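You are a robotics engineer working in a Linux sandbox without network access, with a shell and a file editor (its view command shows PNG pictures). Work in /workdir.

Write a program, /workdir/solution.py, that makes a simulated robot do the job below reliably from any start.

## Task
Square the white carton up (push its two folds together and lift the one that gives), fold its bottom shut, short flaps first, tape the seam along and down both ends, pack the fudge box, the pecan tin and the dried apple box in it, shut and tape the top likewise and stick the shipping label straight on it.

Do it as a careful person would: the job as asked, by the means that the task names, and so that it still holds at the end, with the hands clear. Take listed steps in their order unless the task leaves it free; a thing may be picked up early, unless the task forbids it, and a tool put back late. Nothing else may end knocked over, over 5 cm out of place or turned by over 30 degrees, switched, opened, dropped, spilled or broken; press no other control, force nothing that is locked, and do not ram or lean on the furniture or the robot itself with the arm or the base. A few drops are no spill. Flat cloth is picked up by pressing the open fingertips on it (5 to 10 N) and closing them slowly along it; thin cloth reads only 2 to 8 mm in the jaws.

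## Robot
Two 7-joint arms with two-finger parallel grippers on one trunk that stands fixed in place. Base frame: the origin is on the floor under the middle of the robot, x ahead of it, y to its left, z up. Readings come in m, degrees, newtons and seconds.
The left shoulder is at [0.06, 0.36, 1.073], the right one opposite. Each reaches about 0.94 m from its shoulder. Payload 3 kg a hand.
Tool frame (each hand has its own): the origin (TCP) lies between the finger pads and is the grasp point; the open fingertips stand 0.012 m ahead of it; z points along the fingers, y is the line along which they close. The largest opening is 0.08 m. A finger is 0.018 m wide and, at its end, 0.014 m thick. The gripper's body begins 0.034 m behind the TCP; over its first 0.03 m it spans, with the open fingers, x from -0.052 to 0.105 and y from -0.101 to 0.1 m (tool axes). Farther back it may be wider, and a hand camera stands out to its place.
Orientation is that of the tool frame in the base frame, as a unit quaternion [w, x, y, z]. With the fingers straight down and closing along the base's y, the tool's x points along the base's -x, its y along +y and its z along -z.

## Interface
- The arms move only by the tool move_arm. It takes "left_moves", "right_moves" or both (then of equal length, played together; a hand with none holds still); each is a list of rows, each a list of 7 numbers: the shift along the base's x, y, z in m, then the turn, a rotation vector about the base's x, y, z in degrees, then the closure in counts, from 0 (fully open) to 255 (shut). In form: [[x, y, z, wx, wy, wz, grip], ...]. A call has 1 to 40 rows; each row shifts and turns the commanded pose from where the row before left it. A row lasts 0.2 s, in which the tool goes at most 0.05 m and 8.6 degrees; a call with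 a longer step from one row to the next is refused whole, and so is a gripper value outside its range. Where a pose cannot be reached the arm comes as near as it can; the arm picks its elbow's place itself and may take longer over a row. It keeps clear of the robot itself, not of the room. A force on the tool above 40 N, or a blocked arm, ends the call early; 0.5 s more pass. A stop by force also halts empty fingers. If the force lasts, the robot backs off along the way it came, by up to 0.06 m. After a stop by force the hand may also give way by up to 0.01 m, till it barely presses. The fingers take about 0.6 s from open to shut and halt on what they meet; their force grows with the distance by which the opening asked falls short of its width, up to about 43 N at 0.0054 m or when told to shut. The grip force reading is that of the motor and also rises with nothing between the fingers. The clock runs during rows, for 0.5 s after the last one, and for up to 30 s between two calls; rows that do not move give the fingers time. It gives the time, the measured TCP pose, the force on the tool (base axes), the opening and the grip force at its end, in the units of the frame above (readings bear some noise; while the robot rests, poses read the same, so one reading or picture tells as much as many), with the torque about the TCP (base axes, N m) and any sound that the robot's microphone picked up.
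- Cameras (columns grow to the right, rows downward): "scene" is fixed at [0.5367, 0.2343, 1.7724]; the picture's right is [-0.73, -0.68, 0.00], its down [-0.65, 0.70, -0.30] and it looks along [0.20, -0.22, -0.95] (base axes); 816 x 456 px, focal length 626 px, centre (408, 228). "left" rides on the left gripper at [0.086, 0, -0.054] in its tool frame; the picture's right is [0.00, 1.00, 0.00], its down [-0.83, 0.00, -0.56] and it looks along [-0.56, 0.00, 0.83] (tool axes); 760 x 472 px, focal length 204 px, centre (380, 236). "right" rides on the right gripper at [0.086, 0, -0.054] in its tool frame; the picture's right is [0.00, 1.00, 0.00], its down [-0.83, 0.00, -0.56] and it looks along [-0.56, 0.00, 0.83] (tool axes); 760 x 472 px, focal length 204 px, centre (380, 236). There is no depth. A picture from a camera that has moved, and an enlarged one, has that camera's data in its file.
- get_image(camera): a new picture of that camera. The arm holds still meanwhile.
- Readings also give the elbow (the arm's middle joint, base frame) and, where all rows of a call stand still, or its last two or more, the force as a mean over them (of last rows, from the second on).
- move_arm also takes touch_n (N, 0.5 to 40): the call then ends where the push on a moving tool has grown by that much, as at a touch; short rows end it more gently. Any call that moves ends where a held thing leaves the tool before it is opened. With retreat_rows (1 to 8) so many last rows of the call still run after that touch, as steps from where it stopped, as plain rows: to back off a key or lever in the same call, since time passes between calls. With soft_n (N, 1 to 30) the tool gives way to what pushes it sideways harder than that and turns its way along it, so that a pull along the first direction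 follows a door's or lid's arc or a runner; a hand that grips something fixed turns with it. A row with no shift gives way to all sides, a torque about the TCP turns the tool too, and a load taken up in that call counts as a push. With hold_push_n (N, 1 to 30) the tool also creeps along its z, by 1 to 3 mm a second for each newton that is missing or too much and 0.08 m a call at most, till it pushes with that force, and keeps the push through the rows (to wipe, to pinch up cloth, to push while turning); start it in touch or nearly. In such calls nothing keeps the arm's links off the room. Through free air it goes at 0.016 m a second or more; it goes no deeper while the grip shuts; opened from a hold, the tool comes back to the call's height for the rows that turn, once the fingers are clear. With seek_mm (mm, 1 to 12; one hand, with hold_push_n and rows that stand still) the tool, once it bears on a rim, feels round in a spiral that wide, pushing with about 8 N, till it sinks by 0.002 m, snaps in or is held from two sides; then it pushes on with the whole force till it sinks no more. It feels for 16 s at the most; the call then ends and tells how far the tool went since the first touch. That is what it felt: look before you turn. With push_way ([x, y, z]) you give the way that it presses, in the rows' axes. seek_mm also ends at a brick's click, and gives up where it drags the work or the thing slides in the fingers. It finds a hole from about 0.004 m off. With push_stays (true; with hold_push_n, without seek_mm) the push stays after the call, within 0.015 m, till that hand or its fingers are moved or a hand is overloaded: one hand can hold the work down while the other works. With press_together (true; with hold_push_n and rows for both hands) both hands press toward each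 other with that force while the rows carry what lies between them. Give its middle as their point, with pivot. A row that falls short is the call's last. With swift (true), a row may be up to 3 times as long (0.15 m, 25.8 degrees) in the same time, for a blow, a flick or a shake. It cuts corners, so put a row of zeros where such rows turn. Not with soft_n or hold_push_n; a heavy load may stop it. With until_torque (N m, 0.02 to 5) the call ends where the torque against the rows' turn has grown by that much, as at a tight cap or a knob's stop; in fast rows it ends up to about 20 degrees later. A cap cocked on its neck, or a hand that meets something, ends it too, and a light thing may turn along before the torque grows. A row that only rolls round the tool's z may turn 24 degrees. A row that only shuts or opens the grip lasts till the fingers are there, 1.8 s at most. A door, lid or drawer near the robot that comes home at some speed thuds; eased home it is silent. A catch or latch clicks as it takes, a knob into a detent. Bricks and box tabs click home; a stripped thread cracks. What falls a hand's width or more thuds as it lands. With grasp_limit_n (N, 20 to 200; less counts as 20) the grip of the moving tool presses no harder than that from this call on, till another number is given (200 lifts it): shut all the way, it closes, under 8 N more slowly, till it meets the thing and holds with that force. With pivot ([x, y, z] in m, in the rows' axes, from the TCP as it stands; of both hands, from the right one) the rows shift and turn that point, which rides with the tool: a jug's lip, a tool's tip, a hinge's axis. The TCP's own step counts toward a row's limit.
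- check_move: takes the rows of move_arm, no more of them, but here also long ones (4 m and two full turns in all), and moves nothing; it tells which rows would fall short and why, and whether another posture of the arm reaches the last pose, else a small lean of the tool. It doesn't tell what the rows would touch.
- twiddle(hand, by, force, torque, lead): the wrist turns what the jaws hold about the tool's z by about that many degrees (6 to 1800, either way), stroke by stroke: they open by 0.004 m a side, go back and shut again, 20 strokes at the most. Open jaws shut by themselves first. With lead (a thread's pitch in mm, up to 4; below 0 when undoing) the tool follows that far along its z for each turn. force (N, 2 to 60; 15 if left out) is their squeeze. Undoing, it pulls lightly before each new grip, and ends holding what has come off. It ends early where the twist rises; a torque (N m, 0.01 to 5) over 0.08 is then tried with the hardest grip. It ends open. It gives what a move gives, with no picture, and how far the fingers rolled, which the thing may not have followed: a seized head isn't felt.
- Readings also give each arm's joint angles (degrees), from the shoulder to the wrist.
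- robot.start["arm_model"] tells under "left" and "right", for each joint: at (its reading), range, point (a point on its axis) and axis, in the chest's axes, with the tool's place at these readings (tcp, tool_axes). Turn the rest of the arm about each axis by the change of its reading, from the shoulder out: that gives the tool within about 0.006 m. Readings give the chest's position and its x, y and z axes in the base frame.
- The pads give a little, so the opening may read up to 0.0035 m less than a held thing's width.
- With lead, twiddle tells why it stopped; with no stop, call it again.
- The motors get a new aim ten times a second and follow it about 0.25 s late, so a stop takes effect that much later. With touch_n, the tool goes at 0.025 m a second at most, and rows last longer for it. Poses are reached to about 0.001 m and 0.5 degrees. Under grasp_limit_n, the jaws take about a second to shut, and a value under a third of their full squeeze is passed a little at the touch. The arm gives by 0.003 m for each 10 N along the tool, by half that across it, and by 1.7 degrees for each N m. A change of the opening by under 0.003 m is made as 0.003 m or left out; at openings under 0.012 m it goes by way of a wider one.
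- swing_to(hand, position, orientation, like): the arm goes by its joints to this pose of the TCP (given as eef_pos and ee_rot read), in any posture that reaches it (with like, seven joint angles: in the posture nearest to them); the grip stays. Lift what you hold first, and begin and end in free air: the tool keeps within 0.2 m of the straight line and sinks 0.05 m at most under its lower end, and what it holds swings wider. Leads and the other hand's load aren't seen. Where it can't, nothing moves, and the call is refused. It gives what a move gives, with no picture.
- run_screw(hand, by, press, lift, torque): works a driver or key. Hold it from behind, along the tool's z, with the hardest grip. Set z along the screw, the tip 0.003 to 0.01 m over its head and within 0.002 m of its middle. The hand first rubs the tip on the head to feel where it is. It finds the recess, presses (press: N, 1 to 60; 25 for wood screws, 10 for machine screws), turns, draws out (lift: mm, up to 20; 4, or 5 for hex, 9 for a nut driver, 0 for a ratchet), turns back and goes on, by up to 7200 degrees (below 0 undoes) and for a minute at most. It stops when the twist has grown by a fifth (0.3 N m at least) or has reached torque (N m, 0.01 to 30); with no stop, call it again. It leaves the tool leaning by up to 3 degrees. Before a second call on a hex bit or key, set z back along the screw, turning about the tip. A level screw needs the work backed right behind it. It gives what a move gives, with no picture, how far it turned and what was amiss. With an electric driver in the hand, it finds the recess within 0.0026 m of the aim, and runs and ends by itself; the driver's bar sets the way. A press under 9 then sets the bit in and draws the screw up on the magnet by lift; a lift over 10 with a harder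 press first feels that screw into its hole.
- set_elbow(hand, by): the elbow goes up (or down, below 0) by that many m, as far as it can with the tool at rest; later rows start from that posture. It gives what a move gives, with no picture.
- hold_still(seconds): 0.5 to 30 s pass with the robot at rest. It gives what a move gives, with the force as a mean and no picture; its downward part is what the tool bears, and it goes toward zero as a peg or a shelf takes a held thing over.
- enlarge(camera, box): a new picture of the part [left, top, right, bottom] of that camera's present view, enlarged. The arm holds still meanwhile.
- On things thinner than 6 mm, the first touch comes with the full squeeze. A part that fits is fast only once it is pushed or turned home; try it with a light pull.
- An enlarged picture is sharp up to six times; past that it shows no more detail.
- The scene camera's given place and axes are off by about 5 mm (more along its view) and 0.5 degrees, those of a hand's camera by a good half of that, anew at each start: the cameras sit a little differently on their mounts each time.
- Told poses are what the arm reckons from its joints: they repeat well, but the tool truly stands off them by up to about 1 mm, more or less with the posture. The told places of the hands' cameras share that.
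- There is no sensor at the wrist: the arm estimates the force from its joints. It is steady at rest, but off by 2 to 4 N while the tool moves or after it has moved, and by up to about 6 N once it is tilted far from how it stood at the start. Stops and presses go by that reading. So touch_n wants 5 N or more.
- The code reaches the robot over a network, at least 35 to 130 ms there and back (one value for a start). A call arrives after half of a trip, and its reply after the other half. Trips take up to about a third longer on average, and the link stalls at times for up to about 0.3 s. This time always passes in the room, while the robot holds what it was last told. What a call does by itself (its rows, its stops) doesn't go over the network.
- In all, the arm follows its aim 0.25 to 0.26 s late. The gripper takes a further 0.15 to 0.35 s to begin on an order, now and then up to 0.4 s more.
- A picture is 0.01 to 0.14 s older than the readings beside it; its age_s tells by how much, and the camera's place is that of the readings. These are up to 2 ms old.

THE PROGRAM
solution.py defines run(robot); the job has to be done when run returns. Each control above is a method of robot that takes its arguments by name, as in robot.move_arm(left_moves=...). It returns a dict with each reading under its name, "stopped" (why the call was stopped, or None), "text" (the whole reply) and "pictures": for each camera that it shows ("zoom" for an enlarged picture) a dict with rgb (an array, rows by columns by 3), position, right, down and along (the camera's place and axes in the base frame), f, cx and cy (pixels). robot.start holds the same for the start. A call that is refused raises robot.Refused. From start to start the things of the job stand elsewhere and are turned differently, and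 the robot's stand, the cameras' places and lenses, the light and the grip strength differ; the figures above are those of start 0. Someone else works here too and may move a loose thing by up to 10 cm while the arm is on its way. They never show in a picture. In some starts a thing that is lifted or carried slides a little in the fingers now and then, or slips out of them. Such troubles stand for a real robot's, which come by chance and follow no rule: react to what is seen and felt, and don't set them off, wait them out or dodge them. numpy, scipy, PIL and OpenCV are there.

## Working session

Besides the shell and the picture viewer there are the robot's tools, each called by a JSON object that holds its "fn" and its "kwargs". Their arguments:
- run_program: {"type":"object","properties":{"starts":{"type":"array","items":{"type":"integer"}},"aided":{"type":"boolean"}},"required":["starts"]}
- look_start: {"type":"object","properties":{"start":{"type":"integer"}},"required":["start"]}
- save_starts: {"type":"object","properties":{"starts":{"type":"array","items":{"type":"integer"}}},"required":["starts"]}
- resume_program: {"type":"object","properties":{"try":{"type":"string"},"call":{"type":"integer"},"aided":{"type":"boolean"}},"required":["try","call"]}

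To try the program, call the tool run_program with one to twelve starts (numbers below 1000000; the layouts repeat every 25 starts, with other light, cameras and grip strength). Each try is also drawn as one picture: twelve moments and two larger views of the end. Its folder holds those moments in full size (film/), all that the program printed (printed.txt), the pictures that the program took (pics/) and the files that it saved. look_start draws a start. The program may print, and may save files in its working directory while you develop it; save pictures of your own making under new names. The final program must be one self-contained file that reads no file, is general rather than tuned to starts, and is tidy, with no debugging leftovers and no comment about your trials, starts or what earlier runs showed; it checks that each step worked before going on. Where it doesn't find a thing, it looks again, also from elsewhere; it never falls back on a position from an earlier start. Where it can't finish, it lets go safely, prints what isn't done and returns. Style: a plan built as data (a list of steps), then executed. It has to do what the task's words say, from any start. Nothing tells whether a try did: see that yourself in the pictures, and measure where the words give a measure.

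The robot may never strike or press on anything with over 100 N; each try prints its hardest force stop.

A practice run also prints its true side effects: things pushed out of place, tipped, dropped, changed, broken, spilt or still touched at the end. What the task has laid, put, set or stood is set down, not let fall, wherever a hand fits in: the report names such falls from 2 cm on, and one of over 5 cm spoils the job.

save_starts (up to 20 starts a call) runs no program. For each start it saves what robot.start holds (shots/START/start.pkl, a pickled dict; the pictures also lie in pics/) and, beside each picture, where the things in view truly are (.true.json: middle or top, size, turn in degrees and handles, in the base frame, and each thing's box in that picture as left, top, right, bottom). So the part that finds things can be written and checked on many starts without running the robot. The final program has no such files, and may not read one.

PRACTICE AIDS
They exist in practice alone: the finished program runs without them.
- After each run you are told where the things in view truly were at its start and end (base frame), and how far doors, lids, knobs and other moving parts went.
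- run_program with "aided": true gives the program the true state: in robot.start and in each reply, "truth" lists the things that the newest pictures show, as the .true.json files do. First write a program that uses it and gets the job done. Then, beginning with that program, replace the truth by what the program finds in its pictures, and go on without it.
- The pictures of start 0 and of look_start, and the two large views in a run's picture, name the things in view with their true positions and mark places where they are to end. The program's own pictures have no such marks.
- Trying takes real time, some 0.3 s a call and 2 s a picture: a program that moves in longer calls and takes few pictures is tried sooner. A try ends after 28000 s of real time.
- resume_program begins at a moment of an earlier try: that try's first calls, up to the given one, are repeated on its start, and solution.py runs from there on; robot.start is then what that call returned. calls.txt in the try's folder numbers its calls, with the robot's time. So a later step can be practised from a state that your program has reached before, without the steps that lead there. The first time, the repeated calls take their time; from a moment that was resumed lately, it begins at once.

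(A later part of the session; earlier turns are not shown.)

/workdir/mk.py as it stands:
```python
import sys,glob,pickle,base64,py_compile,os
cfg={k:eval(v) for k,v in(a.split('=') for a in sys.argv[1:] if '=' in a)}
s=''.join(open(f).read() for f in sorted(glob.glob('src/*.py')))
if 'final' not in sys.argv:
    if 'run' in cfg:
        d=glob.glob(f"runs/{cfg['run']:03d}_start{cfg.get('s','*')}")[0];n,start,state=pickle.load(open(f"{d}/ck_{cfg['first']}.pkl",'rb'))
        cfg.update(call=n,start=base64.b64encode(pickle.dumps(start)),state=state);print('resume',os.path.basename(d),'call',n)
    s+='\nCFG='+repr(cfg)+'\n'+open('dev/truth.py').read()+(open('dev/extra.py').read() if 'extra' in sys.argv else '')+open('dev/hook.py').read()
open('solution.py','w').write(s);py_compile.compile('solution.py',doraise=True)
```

```bash
cd /workdir && cat src/e_job.py src/f_run.py
```

```text
# ---------------------------------------------------------------- the job

class Job(Handling):
    """The steps of the job. Each raises Trouble unless it has worked, and can then be begun again."""

    def survey(self):
        scene = self.scene
        for views in self.lookouts():
            scene.chart_table(views)
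            if not scene.carton:
                scene.seek_flat_carton(views)
            missing = [name for name in KINDS if name not in scene.things and not scene.seek(name, views)]
            if scene.carton and not missing:
                scene.chart_clutter(views)
                self.station = self.choose_station()
                return
        raise Trouble("not found: " + ", ".join(missing or ["carton"]))

    def choose_station(self):
        """The place to work on the carton: well on the table, clear of fixed things and within reach."""
        scene = self.scene
        spots = GRID[(GRID[..., 0] > 0.54) & (GRID[..., 0] < 0.82) & (abs(GRID[..., 1] - 0.15) < 0.25)][::3]
        fixed = scene.heights(but=[*LOOSE, "carton"])
        loose = [scene.heights_of(name) for name in LOOSE]
        needed = ceiling(np.vstack([scene.things[GUN].roof(), hand_points(scene.things[GUN].pose(GUN_GRASP)),
                                    hand_points(scene.things[FEEDER].pose(peeling(-0.02, 0, 0.024)))]))
        stretch = np.linalg.norm(spots[:, :2] - self.rig.arms[RIGHT].shoulder[:2], axis=1)
        choices = []
        for yaw in range(-15, 26, 5):
            room, lid = (spots[:, None] + points @ rot(Z, yaw).T for points in (WORK_ROOM, LID))
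            feet = spots[:, None] + block((-0.095, 0.095), (-END, END), [0]) @ rot(Z, yaw).T
            cost = 60 * np.maximum(0, stretch - 0.79) + 15 * abs(spots[:, 0] - 0.67) + 10 * abs(spots[:, 1] - 0.13) + 0.03 * abs(yaw)
            cost += 3 * (cells(fixed, room) > room[..., 2]).sum(axis=1) + 500 * cells(depth(~scene.table), feet).max(axis=1)
            cost += sum((cells(chart, room) > room[..., 2]).any(axis=1) for chart in loose) + 4 * pokes(lid, needed)
            choices.append((cost.min(), Place(*spots[cost.argmin(), :2], yaw)))
        return min(choices)[1]

    # -------- squaring and turning the carton

    def squaring_place(self):
        """The best place to square the carton at, and the room that it takes there and on the way there."""
        scene, start = self.scene, self.scene.carton.place
        stages = [squaring(2, 0, 0.022), squaring(40, 0.14), squaring(90, 0.14)]
        sheet = lattice(((-0.127, 0.127), (-FOLD, FOLD), (0, 0)), 0.015)
        needs = [sheet] + [hand_points(pose) for stage in stages for pose in stage.values()]
        if start.yaw < -90:
            needs += [sheet @ rot(Z, turn) for turn in range(15, 180, 15)]
        needs = np.vstack(needs)
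        needs = needs[needs[:, 2] < 0.08]
        charts = [(40, scene.heights(but=[*LOOSE, "carton"]))] + [(2, scene.heights_of(name)) for name in LOOSE]
        offside = depth(depth(scene.table) < 0.03)

        def room(place):
            way = [start.toward(place._replace(yaw=start.yaw), part).point(sheet) for part in (0.5, 1)]
            return np.vstack([place.point(needs), *way])

        def cost(place):
            points = room(place)
            slack = min(self.rig.arms[RIGHT].slack(place.pose(stage[RIGHT])) for stage in stages)
            hits = [weight * min(1, (cells(chart, points) > points[:, 2]).sum() / weight) for weight, chart in charts]
            return (sum(hits) + 300 * max(0, 0.015 - slack) + 15 * max(0, 0.68 - place.x) + (place != start) + 5 * place.distance(start)
                    + 300 * cells(offside, place.point(block([-0.05], (-0.18, FOLD), [0]))).max())

        shifts = [(x, y) for x in sweep(-0.1, 0.1, 0.02) for y in sweep(-0.1, 0.14, 0.02)]
        yaws = {wrap(start.yaw, 180), self.station.yaw}
        best = min([start] + [Place(start.x + x, start.y + y, yaw) for x, y in shifts for yaw in yaws],
                   key=lambda place: cost(place) + 100 * (place.yaw < -90))
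        return best, room(best)

    def drag(self, goal):
        """Press on the flat carton and slide it to the goal."""
        rig, carton = self.rig, self.scene.carton
        start = carton.place
        path = [start.pose(DRAGGING)] + [goal._replace(yaw=yaw).pose(DRAGGING) for yaw in sweep(start.yaw, goal.yaw, 4)]
        self.outcomes = [carton.at(start.toward(goal, part)) for part in (0.4, 0.7, 1)]
        self.travel(BASE, {LEFT: path[0].moved(0.025 * Z)}, 0.14, {LEFT: path})
        rig.move(start, {LEFT: [DRAGGING]}, 0.004)
        rig.move(BASE, {LEFT: path}, 0.01)
        rig.shift(LEFT, 0.03 * Z, 0.01)
        self.observe(*self.outcomes[1:])

    def clear_table(self):
        """Move aside what would be in the way of the work, and the carton to where both its folds are free."""
        self.go_home(*HANDS)
        for _ in range(3):
            goal, room = self.squaring_place()
            for name in (TIN, APPLE, FUDGE, GUN):
                self.make_handy(name, np.vstack([room, self.station.point(WORK_ROOM)]))
            if goal == self.scene.carton.place or self.scene.carton.shear > 15:
                return
            self.drag(goal)

    def square_up(self):
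        """Push the folds together, lift the right one, and fold a short flap in to keep the carton square."""
        rig, carton = self.rig, self.scene.carton
        if carton.shear > SQUARE:
            return
        shear = carton.shear if carton.shear > 15 else 2
        place = carton.place.shifted(0, WIDTH / 2 * (cos(shear) - 1))
        slide = float(np.clip(WIDTH / 2 - place.local(self.station.point((0, 0, 0)))[1], 0.08, 0.14))
        squared, ready = place.shifted(0, WIDTH / 2 - slide), squaring(shear, 0, 0.022)
        stages = both(lambda side: [squaring(angle, slide)[side] for angle in [shear, *RISE[RISE[:, 0] > shear + 3, 0]]])
        reach_in = [tip_at(vec(0, 0.14, 0.06), lean(LEFT, 60), PAD, 0.03), locking(0, 0.03), locking(0, 0.004)]
        fold_in = [locking(angle) for angle in sweep(0, 110, 5)]
        then = {**stages, LEFT: stages[LEFT] + [pose.moved((WIDTH / 2 - slide) * Y) for pose in reach_in + fold_in]}
        self.outcomes = [carton.at(squared, shear=angle) for angle in (40, 85)]
        self.travel(place, both(lambda side: ready[side].moved(0.02 * Z)), 0.14, then, direct=True)
        rig.move(place, both(lambda side: [ready[side]]), 0.005)
        rig.move(place, both(lambda side: stages[side][:3]), 0.003)
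        rig.move(place, both(lambda side: stages[side][2:]), 0.007, 3.5)
        rig.grip([RIGHT], 0.07)
        rig.shift(RIGHT, -0.009 * Z, 0.002)
        rig.move(squared, {LEFT: reach_in}, 0.02)
        rig.move(squared, {LEFT: fold_in}, 0.007)
        rig.move(squared, {LEFT: [locking(angle) for angle in sweep(105, 30, 15)] + [locking(30, 0.04)]}, 0.02)
        rig.move(squared, {RIGHT: [tip_at(vec(0, -0.125, 0.175), lean(RIGHT, 20), PAD, 0.07)]}, 0.01)
        if self.observe(carton.at(squared, shear=85, left=50)).shear < SQUARE:
            raise Trouble("the carton has not stayed square")

    def stand_up(self):
        """Take the carton by a long flap and stand it at the station, mouth up."""
        rig, carton = self.rig, self.scene.carton
        rim, place, first = carton.rim, carton.place, 0 if carton.lying else 90
        if not carton.lying and self.in_station():
            return
        ready = place.pose(lifting(rim, first, 0.05))
        path = [place.toward(self.station, part).pose(lifting(rim, angle, 0, 0.004 + 0.004 * sin(2 * angle)))
                for part, angle in np.linspace((0, first), (1, 90), 19)]
        self.outcomes = [carton.at(place.toward(self.station, part), lying=part < 0.5) for part in (0.4, 0.6, 1)]
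        self.travel(BASE, {LEFT: ready.backed(0.05)}, 0.24, {LEFT: path}, direct=True)
        rig.move(BASE, {LEFT: [ready]}, 0.02)
        self.pinch(LEFT)
        rig.move(BASE, {LEFT: path}, 0.02, 6)
        rig.grip([LEFT], 0.03)
        rig.move(BASE, {LEFT: [rig.aim[LEFT].backed(0.06)]})
        if self.observe(*self.outcomes[::2]).lying or not self.in_station():
            raise Trouble("the carton does not stand in its place")

    def in_station(self):
        carton = self.scene.carton
        return self.station.distance(carton) < 0.03 and abs(carton.yaw - self.station.yaw) < 12

    def lay_down(self):
        """Clasp the carton between both hands and lay it on its side, its open end toward the robot."""
        rig, carton = self.rig, self.scene.carton
        if carton.lying:
            return
        place = carton.place
        self.outcomes = [Carton(*place, 180 - carton.shear, 0, 0, 0, 0, ON_BOTTOM, True)]
        rig.fly(place, both(lambda side: [clasping(side, 0, -0.03, 0.05), clasping(side, 0, -0.012)]))
        rig.move(place, both(lambda side: [clasping(side, 0, 0.007)]), 0.004)
        rig.move(place, both(lambda side: [clasping(side, angle, 0.007, 0.008) for angle in sweep(0, 90, 6)]), 0.012, 6.1)
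        rig.move(place, both(lambda side: [clasping(side, 90, 0.007, 0.001), clasping(side, 90, -0.003, 0.001)]), 0.004)
        rig.move(place, both(lambda side: [clasping(side, 90, -0.02), clasping(side, 90, -0.03, 0.1)]), 0.03)
        if not self.observe().lying:
            raise Trouble("the carton has not turned over")

    def spin(self):
        """Turn the shut carton in two quarter turns so that its taped end comes to the right."""
        rig, carton = self.rig, self.scene.carton
        place = carton.place._replace(yaw=self.station.yaw)
        turned = carton.yaw - place.yaw + 180 * self.taped(RIGHT)
        self.outcomes = [carton._replace(yaw=place.yaw + angle) for angle in (45, 90, 135)]
        for wall, half, offset in ((0, SIDE, 0.085), (90, END, 0.052)):
            at, first = partial(nudging, carton.rim, half, offset), turned - wall
            if first < 80:
                rig.fly(place, {side: [at(side, first, 0.015, 0.06)] for side in HANDS})
                rig.move(place, {side: [at(side, first, 0.015)] for side in HANDS}, 0.02)
                rig.move(place, {side: [at(side, angle) for angle in sweep(first, 90, 5)] for side in HANDS}, 0.012)
                rig.move(place, {side: [at(side, 90, 0.012), at(side, 90, 0.015, 0.06)] for side in HANDS}, 0.02)
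                turned = wall + 90
        self.observe(carton.at(place), *self.outcomes[1:])
        if not self.taped(RIGHT):
            raise Trouble("the carton has not turned round")

    # -------- flaps

    def pinch(self, *hands):
        self.rig.grip(hands, 0, grasp_limit_n=200)
        if not all(0.0015 < self.rig.opening(hand) < 0.007 for hand in hands):
            raise Trouble("the flap is not between the fingers")

    def fold_short_flaps(self):
        """Fold both short flaps in and leave the left hand holding them down."""
        rig, carton = self.rig, self.scene.carton
        if max(carton.near, carton.far) > 25 and min(carton.left, carton.right) > 45:
            return
        place, rim = carton.place, carton.rim
        start = {LEFT: carton.left, RIGHT: carton.right}
        ready = both(lambda side: pushing_in(side, rim, start[side], 0.008 if start[side] < -20 else 0.014))
        rig.fly(place, both(lambda side: [ready[side].moved((0, side * 0.035, 0.08))]))
        rig.move(place, both(lambda side: [ready[side].moved((0, side * 0.035, 0.008)), ready[side]]), 0.03)
        together = abs(start[LEFT] - start[RIGHT]) < 30
        for sides in [HANDS] if together else [[side] for side in sorted(HANDS, key=start.get, reverse=True)]:
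            count = len(sweep(start[sides[0]], 103, 8))
            rig.move(place, {side: [pushing_in(side, rim, angle) for angle in np.linspace(start[side], 103, count)]
                             + [pushing_in(side, rim, 103, -0.006)] for side in sides}, 0.008)
        rig.move(place, {LEFT: [pushing_in(LEFT, rim, angle, 0.004) for angle in (90, 60)]
                         + [tip_at(vec(0, 0.13, rim + 0.09), lean(LEFT, 60), PAD, 0.05)]}, 0.02)
        place = self.observe(carton._replace(left=58, right=105), hands=[LEFT]).place
        rig.fly(place, {LEFT: [bridging(rim, 0.07, 0.11), bridging(rim, 0.02, 0.06)]})
        rig.move(place, {LEFT: [bridging(rim, 0.016, 0.04), bridging(rim, 0.004, 0.015), bridging(rim, 0, -0.004)]}, 0.008)
        rig.move(place, {RIGHT: [pushing_in(RIGHT, rim, 90, 0.01), tip_at(vec(-0.02, -0.15, rim + 0.045), lean(RIGHT, 70), PAD, 0.05)]}, 0.02)
        if self.observe(self.scene.carton._replace(left=90, right=90), hands=[RIGHT]).right < 68:
            raise Trouble("the short flaps are not down")

    def fold_long_flaps(self):
        """Crease both long flaps in over the short ones, which then stay under them."""
        rig, carton = self.rig, self.scene.carton
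        place, tilt = carton.place, 85

        def seize(side, angle):
            rig.fly(place, {side: [pinching(side, carton, angle, 0.05, tilt, 0.06).moved(0.04 * Z),
                                   pinching(side, carton, angle, 0.05, tilt, 0.04)]},
                    {side: [pinching(side, carton, later, 0, tilt) for later in (angle, 40, 75)]}, direct=True)
            rig.move(place, {side: [pinching(side, carton, angle, 0.05, tilt)]}, 0.02)
            self.pinch(side)

        def bend(sides, first, last, step=5):
            rig.move(place, {side: [pinching(side, carton, angle, 0, tilt) for angle in sweep(first, last, step)] for side in sides}, 0.015)

        seize(RIGHT, carton.near)
        bend([RIGHT], carton.near, 40)
        rig.move(BASE, {LEFT: [rig.aim[LEFT].backed(0.11).jaws(0.05)]}, 0.03)
        bend([RIGHT], 40, 74)
        rig.fly(place, {LEFT: [tip_at(vec(0.05, 0.17, carton.rim + 0.13), lean(LEFT, 60), PAD, 0.05)]})
        seize(LEFT, carton.far)
        bend([LEFT], carton.far, 75)
        bend(HANDS, 70, 42, 8)
        rig.grip(HANDS, 0.03)
        rig.move(place, both(lambda side: [pinching(side, carton, 42, 0.03, tilt, 0.045)]), 0.02)
        carton = self.observe(carton._replace(near=40, far=36))
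        if min(carton.near, carton.far) < 20:
            raise Trouble("the long flaps have not stayed folded")

    def spread_short_flaps(self):
        """Crease the short flaps outward so that a hand fits in."""
        rig, carton = self.rig, self.scene.carton
        place, rim, first = carton.place, carton.rim, min(0, -carton.left, -carton.right)
        rig.fly(place, both(lambda side: [pushing_out(side, rim, first, 0.015).moved(0.05 * Z)]))
        rig.move(place, both(lambda side: [pushing_out(side, rim, first, 0.012)]), 0.02)
        rig.move(place, both(lambda side: [pushing_out(side, rim, angle) for angle in sweep(first, 120, 6)]), 0.008)
        rig.move(place, both(lambda side: [pushing_out(side, rim, angle) for angle in sweep(105, 60, 15)]
                             + [pushing_out(side, rim, 50, 0.05)]), 0.02)
        if not self.observe(carton._replace(left=-64, right=-64)).spread:
            raise Trouble("the short flaps have not stayed open")

    def spread_long_flaps(self):
        rig, carton = self.rig, self.scene.carton
        place, start = carton.place, {LEFT: carton.far, RIGHT: carton.near}
        reachable = [angle for angle in range(-60, -35, 5) if rig.arms[LEFT].slack(place.pose(pinching(LEFT, carton, angle, 0, 72))) > 0.02]
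        peak = {LEFT: min(reachable, default=-35), RIGHT: -72}

        def clear(side, angle, opening, *shifts):
            return [pinching(side, carton, angle, opening, 72, out).moved(lift * Z) for out, lift in shifts]

        bends = both(lambda side: [pinching(side, carton, angle, 0, 72)
                                   for angle in np.r_[np.linspace(start[side], peak[side], 14), peak[side] * sweep(0.85, 0.5, 0.12)]])
        rig.fly(place, both(lambda side: clear(side, start[side], 0.04, (0.04, 0.07))), bends, direct=True)
        rig.move(place, both(lambda side: clear(side, start[side], 0.04, (0.03, 0.03), (0, 0))), 0.02)
        self.pinch(*HANDS)
        rig.move(place, bends, 0.015)
        rig.grip(HANDS, 0.03)
        rig.move(place, both(lambda side: clear(side, peak[side] / 2, 0.03, (0.04, 0.01), (0.06, 0.1))), 0.02)
        carton = self.observe(carton._replace(near=peak[RIGHT] / 2, far=peak[LEFT] / 2))
        if carton.near > -20 or carton.far > -5:
            raise Trouble("the long flaps have not stayed open")

    # -------- taping

    def taped(self, side):
        """Whether the last look showed tape on that half of the seam and down that end of the carton."""
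        carton, view = self.scene.carton, self.views[side]
        strips = [block((-0.01, 0.01), side * sweep(0.01, 0.1, 0.01), [carton.rim + 0.002]),
                  block((-0.008, 0, 0.008), [side * END], carton.rim - sweep(0.012, 0.036, 0.006))]
        return all(np.isin(view.sample(view.colours, carton.place.point([strip])), (YELLOW, ORANGE)).mean() > 0.7 for strip in strips)

    def hold_shut(self):
        """Bring both long flaps down with the right hand and press the carton onto the table."""
        rig, carton = self.rig, self.scene.carton
        place, rim, ajar = carton.place, carton.rim, min(carton.near, carton.far) < 75
        rig.fly(place, {RIGHT: [holding(rim, 0.1, OPEN, 0.04), holding(rim, 0.07, OPEN)]})
        if ajar:
            rig.move(place, {RIGHT: [holding(rim, 0.03, OPEN), holding(rim, 0.012, 0.05)]}, 0.005)
            place = self.observe(carton._replace(near=78, far=78), hands=[LEFT]).place
        rig.move(place, {RIGHT: [holding(rim, 0.01, 0.03)]}, 0.004 if ajar else 0.02)
        rig.move(place, {RIGHT: [holding(rim, -0.003, 0.03)]}, 0.003)
        if ajar and rig.give(RIGHT)[2] > 0.0085:
            raise Trouble("the long flaps have caught on each other")
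        rig.shift(RIGHT, float(np.clip(rig.give(RIGHT)[2] - 0.009, -0.005, 0.005)) * Z, 0.003)
        self.observe(self.scene.carton._replace(near=90, far=90, left=90, right=90), hands=[LEFT])

    def feel(self, place, poses, direction, force):
        """Step the left hand through the poses till the push on it has grown by the force; give that pose's index."""
        rig, direction = self.rig, rot(Z, place.yaw) @ direction
        least = math.inf
        for index, pose in enumerate(poses):
            rig.move(place, {LEFT: [pose]}, 0.003)
            least = min(least, rig.force(LEFT) @ direction)
            if rig.force(LEFT) @ direction > least + force:
                return index
        return -1

    def roll_tape(self):
        """Roll tape from past the middle of the seam to its left end and down the wall, and cut it."""
        rig, carton = self.rig, self.scene.carton
        place, rim = carton.place, carton.rim

        def at(y, z, slant):
            return rolling(y, rim + z, slant)

        course = [at(-0.008, 0.06, 38), at(-0.008, 0.028, 38), at(0.106, 0.012, 50), at(0.125, -0.045, 65), at(0.13, -0.045, 28), at(0.25, 0.1, 30)]
        rig.fly(place, {LEFT: [at(0.2, 0.12, 40)]}, {LEFT: course}, direct=True)
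        rig.move(place, {LEFT: course[:2]})
        heights = sweep(0.023, 0.001, 0.002)
        z = heights[self.feel(place, [at(-0.008, z, 38) for z in heights], Z, 6)]
        rig.move(place, {LEFT: [at(0.07, z, 38), at(0.106, z, 50)]}, 0.006, 4)
        corner = [at(END + 0.0145 * sin(angle), z - 0.009 * (1 - cos(angle)), 50 + angle / 6) for angle in range(0, 91, 15)]
        rig.move(place, {LEFT: corner + [at(END + 0.017, z - 0.014, 65)]}, 0.004, 4)
        ys = sweep(END + 0.015, END, 0.0015)
        y = ys[self.feel(place, [at(y, z - 0.014, 65) for y in ys], Y, 2.5)]
        rig.move(place, {LEFT: [at(y, -0.045, 65)]}, 0.005)
        rig.move(place, {LEFT: [at(y + max(0, 0.02 * sin(47 - slant)), -0.045, slant) for slant in (50, 42, 35, 28)]}, 0.01, 3)
        rig.move(place, {LEFT: [at(0.17, -0.045, 28)]}, 0.008)
        rig.move(place, {LEFT: course[-1:]})

    def tape_half(self):
        """Hold the flaps shut, tape the left half of the seam and the left end, and put the gun down."""
        rig = self.rig
        self.make_handy(GUN, self.station.point(WORK_ROOM))
        if self.taped(LEFT):
            return
        self.hold_shut()
        self.take(self.approach(GUN, neat=True))
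        self.carry(CARRYING)
        posture = rig.joints(LEFT)
        self.roll_tape()
        rig.shift(RIGHT, 0.07 * Z, 0.01)
        self.go_home(RIGHT)
        rig.fly(BASE, {LEFT: [CARRYING]}, direct=True)
        rig.settle(LEFT, posture)
        self.set_down(self.scene.things[GUN].place)
        self.observe()
        if not self.taped(LEFT):
            raise Trouble("the tape has not stuck")

    def return_gun(self):
        gun, home = self.scene.things[GUN], self.gun_home
        vacant = not cells(self.scene.heights(but=[GUN, "clutter"], margin=0), gun.at(home).roof()).any()
        if vacant and (home.distance(gun) > 0.03 or abs(wrap(gun.yaw - home.yaw)) > 15) and self.choose_hold(GUN, spot=home):
            self.transfer(GUN, spot=home)

    # -------- packing and labelling

    def slot(self, thing):
        """The hand's pose for letting go of a thing low in the carton, clear of what is in it, and how the thing then lies."""
        (_, width, height), place, arm = thing.size, self.scene.carton.place, self.rig.arms[self.held.hand]
        chart, choices = self.scene.heights(but=[thing.name, "carton", "clutter"], margin=0), []
        for y, dip in SLOTS:
            lands = y + height * sin(dip)
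            packed = thing.resting(place.shifted(packing(y, 0, dip).p[0], lands))
            under = np.maximum(cells(chart, packed.roof()), FLOOR)
            touching = under.max() + height * cos(dip) + width / 2 * abs(sin(dip))
            points = hand_points(place.pose(packing(y, 0, dip).jaws(width + 0.012)))
            z = max(touching + 0.003 * (dip == 0), 0.047 if dip else 0.071, (cells(chart, points) - points[:, 2]).max() + 0.003)
            cost = 30 * (z - touching) + 200 * max(0, under.max() + height - 0.087) + (under < under.max() - 0.005).mean()
            cost += 500 * max(0, 0.004 - arm.slack(place.pose(packing(y, 0.2, dip))))
            choices.append((cost + 0.01 * abs(dip) + 5 * abs(lands - PACKING_ORDER[thing.name]), y, z, dip, packed._replace(lift=under.max())))
        _, y, z, dip, packed = min(choices)
        return packing(y, z, dip), packed

    def pack(self, name):
        rig, scene = self.rig, self.scene
        if scene.carton.holds(scene.things[name]):
            return
        self.make_handy(name)
        self.take(self.approach(name, neat=True))
        (down, packed), place, hand = self.slot(scene.things[name]), scene.carton.place, self.held.hand
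        above = down.moved((0.13 + packed.size[2] - down.p[2]) * Z)
        self.carry(place.pose(above))
        rig.move(place, {hand: [down.moved(0.02 * Z)]}, 0.02)
        rig.move(place, {hand: [down]}, 0.005)
        loose = down.jaws(packed.size[1] + 0.012)
        rig.grip([hand], loose.w)
        self.held, scene.things[name] = None, packed
        rig.move(place, {hand: [loose.moved(lift * Z) for lift in (0.015, 0.22 - down.p[2])]}, 0.03)
        if not scene.carton.holds(self.sight(name, hand)):
            raise Trouble(f"the {name} is not in the carton")
        self.observe()

    def label(self):
        rig, scene = self.rig, self.scene
        self.travel(scene.things[FEEDER].place, {RIGHT: peeling(-0.04, 0.14, OPEN)}, then={RIGHT: [peeling(0, 0, 0), peeling(-0.05, 0.083, 0)]})
        feeder = self.sight(FEEDER, RIGHT).place
        rig.move(feeder, {RIGHT: [peeling(-0.02, 0, 0.024)]}, 0.03)
        rig.move(feeder, {RIGHT: [peeling(0.001, 0, 0.024)]}, 0.005)
        rig.grip([RIGHT], 0, grasp_limit_n=200)
        rig.move(feeder, {RIGHT: [peeling(x, z, 0) for x, z in ((-0.01, 0.013), (-0.03, 0.043), (-0.05, 0.083))]}, 0.007)
        place = scene.carton.place.shifted(-0.03, 0.015, 90)
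        lid = ON_BOTTOM + 0.0015
        self.travel(place, {RIGHT: nipping(-0.035, lid + 0.1, 35, 0)})
        rig.move(place, {RIGHT: [nipping(x, lid + z, 35, 0) for x, z in ((-0.035, 0.078), (-0.055, 0.05), (-0.062, 0.03), (-0.065, 0.02))]}, 0.004)

        def dab(x, z, opening=0.035):
            return tip_at(vec(x, 0, lid + z), rot(Z, -90) @ lean(LEFT, 40), -PAD, opening)

        rig.fly(place, {LEFT: [dab(0.06, 0.1), dab(0.025, 0.02)]})
        rig.move(place, {LEFT: [dab(0.025, -0.003), dab(0.025, 0.008), dab(-0.005, 0.008), dab(-0.005, -0.003)]}, 0.005)
        rig.move(place, {RIGHT: [nipping(-0.065, lid + 0.024, 35, 0.016)]})
        rig.move(place, {RIGHT: [nipping(-0.1, lid + 0.024, 35, 0.016)]}, 0.003)
        rig.move(place, {RIGHT: [nipping(-0.2, lid + 0.1, 35, 0.016)]}, 0.03)
        self.go_home(RIGHT)
        for opening, xs in ((0.04, sweep(-0.005, -0.07, 0.022)), (0.004, sweep(-0.07, 0.03, 0.025))):
            rig.move(place, {LEFT: [dab(x, z, opening) for x in xs for z in (0.012, 0.012, -0.003, -0.003, 0.012)]}, 0.013)
        self.observe()


# A step that fails is begun again from so many steps back.
Step = namedtuple("Step", "what action arguments back", defaults=[(), 0])
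PLAN = [
    Step("find the things", Job.survey),
    Step("make room", Job.clear_table),
    Step("square the carton up", Job.square_up, back=1),
    Step("stand it bottom up", Job.stand_up),
    Step("fold the bottom's short flaps", Job.fold_short_flaps),
    Step("fold the bottom's long flaps", Job.fold_long_flaps, back=1),
    Step("tape one half of the bottom", Job.tape_half),
    Step("turn the carton round", Job.spin),
    Step("tape the other half of the bottom", Job.tape_half),
    Step("lay the carton on its side", Job.lay_down),
    Step("stand it on its bottom", Job.stand_up),
    Step("spread the top's short flaps", Job.spread_short_flaps),
    Step("spread the top's long flaps", Job.spread_long_flaps),
    *(Step(f"pack the {name}", Job.pack, (name,)) for name in PACKING_ORDER),
    Step("fold the top's short flaps", Job.fold_short_flaps),
    Step("fold the top's long flaps", Job.fold_long_flaps, back=1),
    Step("tape one half of the top", Job.tape_half),
    Step("turn the carton round again", Job.spin),
    Step("tape the other half of the top", Job.tape_half),
    Step("stick the label on", Job.label),
    Step("put the tape gun back", Job.return_gun),
]
ATTEMPTS = 4


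def run(robot):
    job, index, failures, upset = Job(robot), 0, Counter(), False
    while index < len(PLAN):
        step = PLAN[index]
        try:
            if upset:
                job.recover()
            step.action(job, *step.arguments)
            index, upset = index + 1, False
        except (Trouble, robot.Refused) as trouble:
            print(f"Could not {step.what}: {trouble}.")
            job.let_go()
            failures[index] += 1
            if failures[index] == ATTEMPTS:
                print("Not done: " + "; ".join(later.what for later in PLAN[index:]) + ".")
                return
            index, upset = index - step.back, True
    print("The carton is packed, taped and labelled.")
```

```bash
cd /workdir && cat dev/hook.py dev/truth.py; cat brief.sh last.sh fake.sh
```

```text
# ================================================================ development hook
import builtins,pickle,base64,zlib,time,traceback,inspect
np.set_printoptions(precision=3,suppress=True,linewidth=170)
_log=open('log.txt','w');_trace=open('trace.txt','w')
def print(*a,**k): builtins.print(*a,file=_log,flush=True);builtins.print('##',*a,file=_trace,flush=True)
def I(v): return '['+' '.join(f'{x:.0f}' for x in v)+']'
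ROWS=[]
class Spy:
    def __init__(s,robot): s.r=robot;s.start=robot.start;s.Refused=robot.Refused;s.T={};s.n=CFG.get('call',0);s.clock=0;s.last=robot.start
    def __getattr__(s,name):
        def call(**k):
            r=getattr(s.r,name)(**k);s.n+=1
            if name in('move_arm','swing_to','hold_still','set_elbow'):
                ROWS.append((name,k,{q:v for q,v in s.last.items() if q[:4] in('left','righ')},{q:v for q,v in r.items() if q[:4] in('left','righ','cloc')}));s.T={};s.last=r;s.clock=r['clock']
                who=[f'{f.function}:{f.lineno}' for f in inspect.stack(0) if hasattr(Job,f.function)][:2]
                t=f"{s.n} {r['clock']:.0f}s {name[:2]} {'<'.join(who)}"
                for h in('left','right'):
                    if h+'_moves' in k or k.get('hand')==h or np.linalg.norm(r[h+'_force'])>7:
                        t+=f" |{h[0]} p{I((np.array(r[h+'_eef_pos'])-TABLE_TOP)*1000)} w{r[h+'_gripper_width']*1000:.1f} F{I(r[h+'_force'])} q{I(r[h+'_joint angles'])}"
                extra=r['text'].split('clock')[0].strip()
                builtins.print(t,extra[:200],file=_trace,flush=True)
                if r['stopped'] or max(np.linalg.norm(r[h+'_force'])*(h+'_moves' in k) for h in('left','right'))>CFG.get('fmax',28): print('   !',t,r['stopped'] or '')
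                if 'sound' in r['text']: print('   sound',s.n,who,[l for l in r['text'].split('\n') if 'sound' in l])
            for t in r.get('truth') or []:
                if name in('get_image','enlarge'): s.T[t['name']]=t
            return r
        return call
def plain(x):
    if isinstance(x,(Place,Carton,Pose,Thing)): return ('@'+type(x).__name__,tuple(x))
    if isinstance(x,dict): return {k:plain(v) for k,v in x.items() if k not in('pictures','truth')}
    return x
def rich(x):
    if isinstance(x,tuple) and x and isinstance(x[0],str) and x[0][0]=='@': return globals()[x[0][1:]](*x[1])
    if isinstance(x,dict): return {k:rich(v) for k,v in x.items()}
    return x
def scene_state(sc): return plain({k:v for k,v in vars(sc).items() if k!='rig'})
_init=View.__init__
def _view(s,picture,*a): _init(s,picture,*a);s.raw=(picture,*a)
View.__init__=_view
def save(sc,what,views,*args):
    spy=sc.rig.robot;raw=[({**v.raw[0],'position':v.eye+TABLE_TOP,'rgb':cv2.imencode('.png',v.raw[0]['rgb'])[1]},*v.raw[1:]) for v in views]
    cams=[getattr(v,'camera',None) for v in views]
    open(f'see_{spy.n:03d}_{what}.pk','wb').write(zlib.compress(pickle.dumps((STEP[0],scene_state(sc),raw,cams,[plain(a) for a in args],spy.T)),1))
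_look=Scene.look
def look(sc,*cams):
    V=_look(sc,*cams)
    for v,c in zip(V,cams): v.camera=c
    return V
Scene.look=look
_seek=Scene.seek
def seek(sc,name,views,*a,**k):
    save(sc,name.split()[0],views,name);was=sc.things.get(name);ok=_seek(sc,name,views,*a,**k);T=sc.rig.robot.T;P=true_places(T).get(name)
    if P is None: print(f'    see {name}',ok and np.array(sc.things[name][:7]));return ok
    bad=not ok;more=''
    if ok:
        p=sc.things[name];e=np.r_[P.local(p.place.point((0,0,0)))[:2]*1000,wrap(p.yaw-P.yaw,p.period)];bad=abs(e).max()>CFG.get('tol',9)
        if k or any(p[3:7]): more=f'{np.array(p[3:7])}'
    if was and was.place.distance(P)>.015: more+=f' MOVED {I(1000*(np.array(P[:2])-was[:2]))} {wrap(P.yaw-was.yaw,was.period):.0f}'
    if k or bad: t=T['blue tape gun' if name==GUN else name];more+=f" LOST? c{np.array(t['centre'])} size{np.array(t['size'])}"
    print(f'    see {sc.rig.robot.n} {name}',I(e) if ok else 'MISSED','BAD'*int(bad),more)
    if CFG.get('truth')==1 or(CFG.get('truth') and bad and not k): sc.things[name]=Thing.flat(name,P);ok=True
    return ok
Scene.seek=seek
def compare(sc,c,extra=''):
    spy=sc.rig.robot;t=true_carton(spy.T,c)
    if t is None: print('    carton',spy.n,np.array(c[:3]),I(c[3:8]),extra);return c
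    e=np.r_[t.place.local(c.place.point((0,0,0)))[:2]*1000,np.array(c[2:8])-t[2:8]];bad=abs(e[:2]).max()>CFG.get('tol',9)-3 or abs(e[2])>3 or abs(e[3])>8 or abs(e[4:]).max()>25 or t.lying!=c.lying
    print('    carton',spy.n,np.array(t[:3]),I(t[3:8]),'lying'*t.lying,'err',I(e),extra,'BAD'*int(bad))
    return t if CFG.get('truth')==1 or(CFG.get('truth') and bad) else c
_fit=Scene.fit_carton;_flat=Scene.seek_flat_carton;QUIET=[0];STEP=[0]
def fit(sc,views,guesses,*a,**k):
    if not QUIET[0]: save(sc,'carton',views,*guesses)
    c,m=_fit(sc,views,guesses,*a,**k)
    return (c,m) if QUIET[0] else (compare(sc,c,np.round(m,2)),m)
def flat(sc,views):
    save(sc,'flat',views);QUIET[0]=1;ok=_flat(sc,views);QUIET[0]=0
    if not ok:
        print('    flat carton MISSED')
        if not CFG.get('truth'): return ok
        sc.carton=Carton(0,0,0,2,0,0,0,0,ON_FLAPS,True)
    sc.carton=compare(sc,sc.carton);return True
Scene.fit_carton=fit;Scene.seek_flat_carton=flat
def zoom(job,half=.3):
    spy=job.rig.robot
    if not hasattr(job.rig,'sc'): job.rig.sc={k:v for k,v in spy.get_image(camera='scene')['pictures']['scene'].items() if k!='rgb'}
    pic=job.rig.sc;d=job.scene.carton.place.point((0,0,.1))+TABLE_TOP-pic['position'];z=d@pic['along']
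    u,v=pic['cx']+pic['f']*(d@pic['right'])/z,pic['cy']+pic['f']*(d@pic['down'])/z;W,H=2*pic['cx'],2*pic['cy']
    w=min(pic['f']*half/z,W/2);h=w*H/W;u=np.clip(u,w,W-w);v=np.clip(v,h,H-h);spy.enlarge(camera='scene',box=[int(u-w),int(v-h),int(u+w),int(v+h)])
def traced(index,step):
    def action(job,*a):
        spy=job.rig.robot;STEP[0]=index
        if index<CFG.get('first',0) and CFG.get('state'): return
        if CFG.get('state'):
            J,S,R=map(rich,pickle.loads(zlib.decompress(base64.b64decode(CFG.pop('state')))))
            vars(job).update(J);vars(job.scene).update(S);vars(job.rig).update(R)
            if step.action in(Job.tape_half,Job.spin): job.views=dict(zip(HANDS,job.scene.look(*HANDS)))
        if index>CFG.get('last',99)+1: return
        st=(plain({k:v for k,v in vars(job).items() if k not in('rig','scene','views','outcomes')}),scene_state(job.scene),plain({k:v for k,v in vars(job.rig).items() if k not in('robot','arms')}))
        pickle.dump((spy.n,plain(START[0]),base64.b64encode(zlib.compress(pickle.dumps(st)))),open(f'ck_{index}.pkl','wb'))
        if index>CFG.get('last',99): return
        print(f'{index} {step.what} @{spy.n} {spy.clock:.0f}s')
        try: return step.action(job,*a)
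        except Exception as e: print('   TROUBLE',spy.n,repr(e) if isinstance(e,Trouble) else traceback.format_exc()[-700:]);raise
        finally:
            if job.scene.carton and CFG.get('zoom',1): zoom(job)
    return step._replace(action=action)
PLAN[:]=[traced(i,s) for i,s in enumerate(PLAN)]
_run=run;START=[0]
def run(robot):
    spy=Spy(robot)
    if CFG.get('start'): spy.start=pickle.loads(base64.b64decode(CFG['start']))
    START[0]=spy.start
    try: _run(spy)
    except Exception: print(traceback.format_exc()[-900:]);builtins.print('EXC')
    pickle.dump((plain(spy.start),ROWS),open('rows.pkl','wb'))
    print(f'end @{spy.n} {spy.clock:.0f}s')
def true_places(T):
    o={}
    for n,t in T.items():
        if n in GOODS: o[n]=Place(*t['centre'][:2],t['yaw']+90*(n==APPLE))
        if n=='blue tape gun': o[GUN]=Place(*t['handles'][0][:2],t['yaw']).shifted(.123,.0256)
        if n=='label feeder': o[FEEDER]=Place(*t['centre'][:2],t['yaw']+90).shifted(-.0255,0)
    return o
def true_carton(T,g):
    c=lambda n:T.get('white carton '+n)
    if not(c('left wall') and c('right wall') and c('back wall')):
        if g.shear in(2,178) and c('inside'):
            P=Place(*c('inside')['top'][:2],c('inside')['yaw']+90).shifted(.044,-.075)
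            return g.at(P._replace(yaw=wrap(P.yaw+90)-90))
        return None
    L,R,B=[np.array(c(n+' wall')['centre'])-TABLE_TOP for n in('left','right','back')];C=(L+R)/2;ax=np.array(c('left wall')['axis'])
    yaw=math.degrees(math.atan2(-(L-R)[0],(L-R)[1]));yaw=g.yaw+wrap(yaw-g.yaw,180);P=Place(C[0],C[1],yaw);lying=abs(ax[2])<.7
    d=P.local(B)-P.local(C);k=d[2] if lying else d[0];shear=math.degrees(math.atan2(abs(k),-d[1]*np.sign(k)))
    now=c('left wall')['now'];shear=now if abs(now-shear)<abs(180-now-shear) else 180-now
    f=dict(near=g.near,far=g.far,left=g.left,right=g.right)
    for n,t in T.items():
        if 'flap' not in n: continue
        p=P.local(np.array(t['pivot'])-TABLE_TOP)-P.local(C)
        if lying: p=vec(p[2],p[1],-p[0])
        if p[2]<0: continue
        f[('left' if p[1]>0 else 'right') if abs(p[1])>.09 else ('far' if p[0]>0 else 'near')]=t['now']
    if lying and g.rim==ON_BOTTOM: P=P.shifted(-.0357,0)
    return g.at(P,shear=shear,lying=bool(lying),**f)
#!/bin/bash
# brief.sh [run]: troubles only
n=${1:-$(ls runs | tail -1 | cut -d_ -f1)}
for d in $(ls -d runs/${n}_* | sort -V); do echo "== $d $(tail -1 $d/log.txt)"; awk '/^[0-9]+ /{h=$0;next} /^(end|Not done)/{next} /^    (see|carton)/&&!/BAD|MISS|MOVED|LOST/{next} {if(h)print h;h="";print}' $d/log.txt | cut -c1-${W:-210}; done; date +%T
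#!/bin/bash
# last.sh cols npics nruns
ds=$(ls -d runs/* | sort -t/ -k2 -n | tail -${3:-1}); fs=""
for d in $ds; do echo "== $d $(date +%T)"; cat $d/log.txt; fs="$fs $(ls $d/pics/*zoom*.png 2>/dev/null | tail -${2:-12})"; done
[ -n "${fs// /}" ] && python3 mont.py v/a.png ${1:-3} $fs; true
#!/bin/bash
export OMP_NUM_THREADS=1 OPENBLAS_NUM_THREADS=1
L=${1:-range(25)}
S="list($L)[::2]" timeout 570 python3 -u - < v/fake.py > v/o1.txt 2>&1 &
O=v/b.png S="list($L)[1::2]" timeout 570 python3 -u - < v/fake.py > v/o2.txt 2>&1; wait; cat v/o1.txt v/o2.txt | grep -vE "(return_gun|clear_table) \[[^{]*$" | cut -c1-200
```

```bash
cd /workdir && python3 mk.py truth=2
```

```text
(no output)
```

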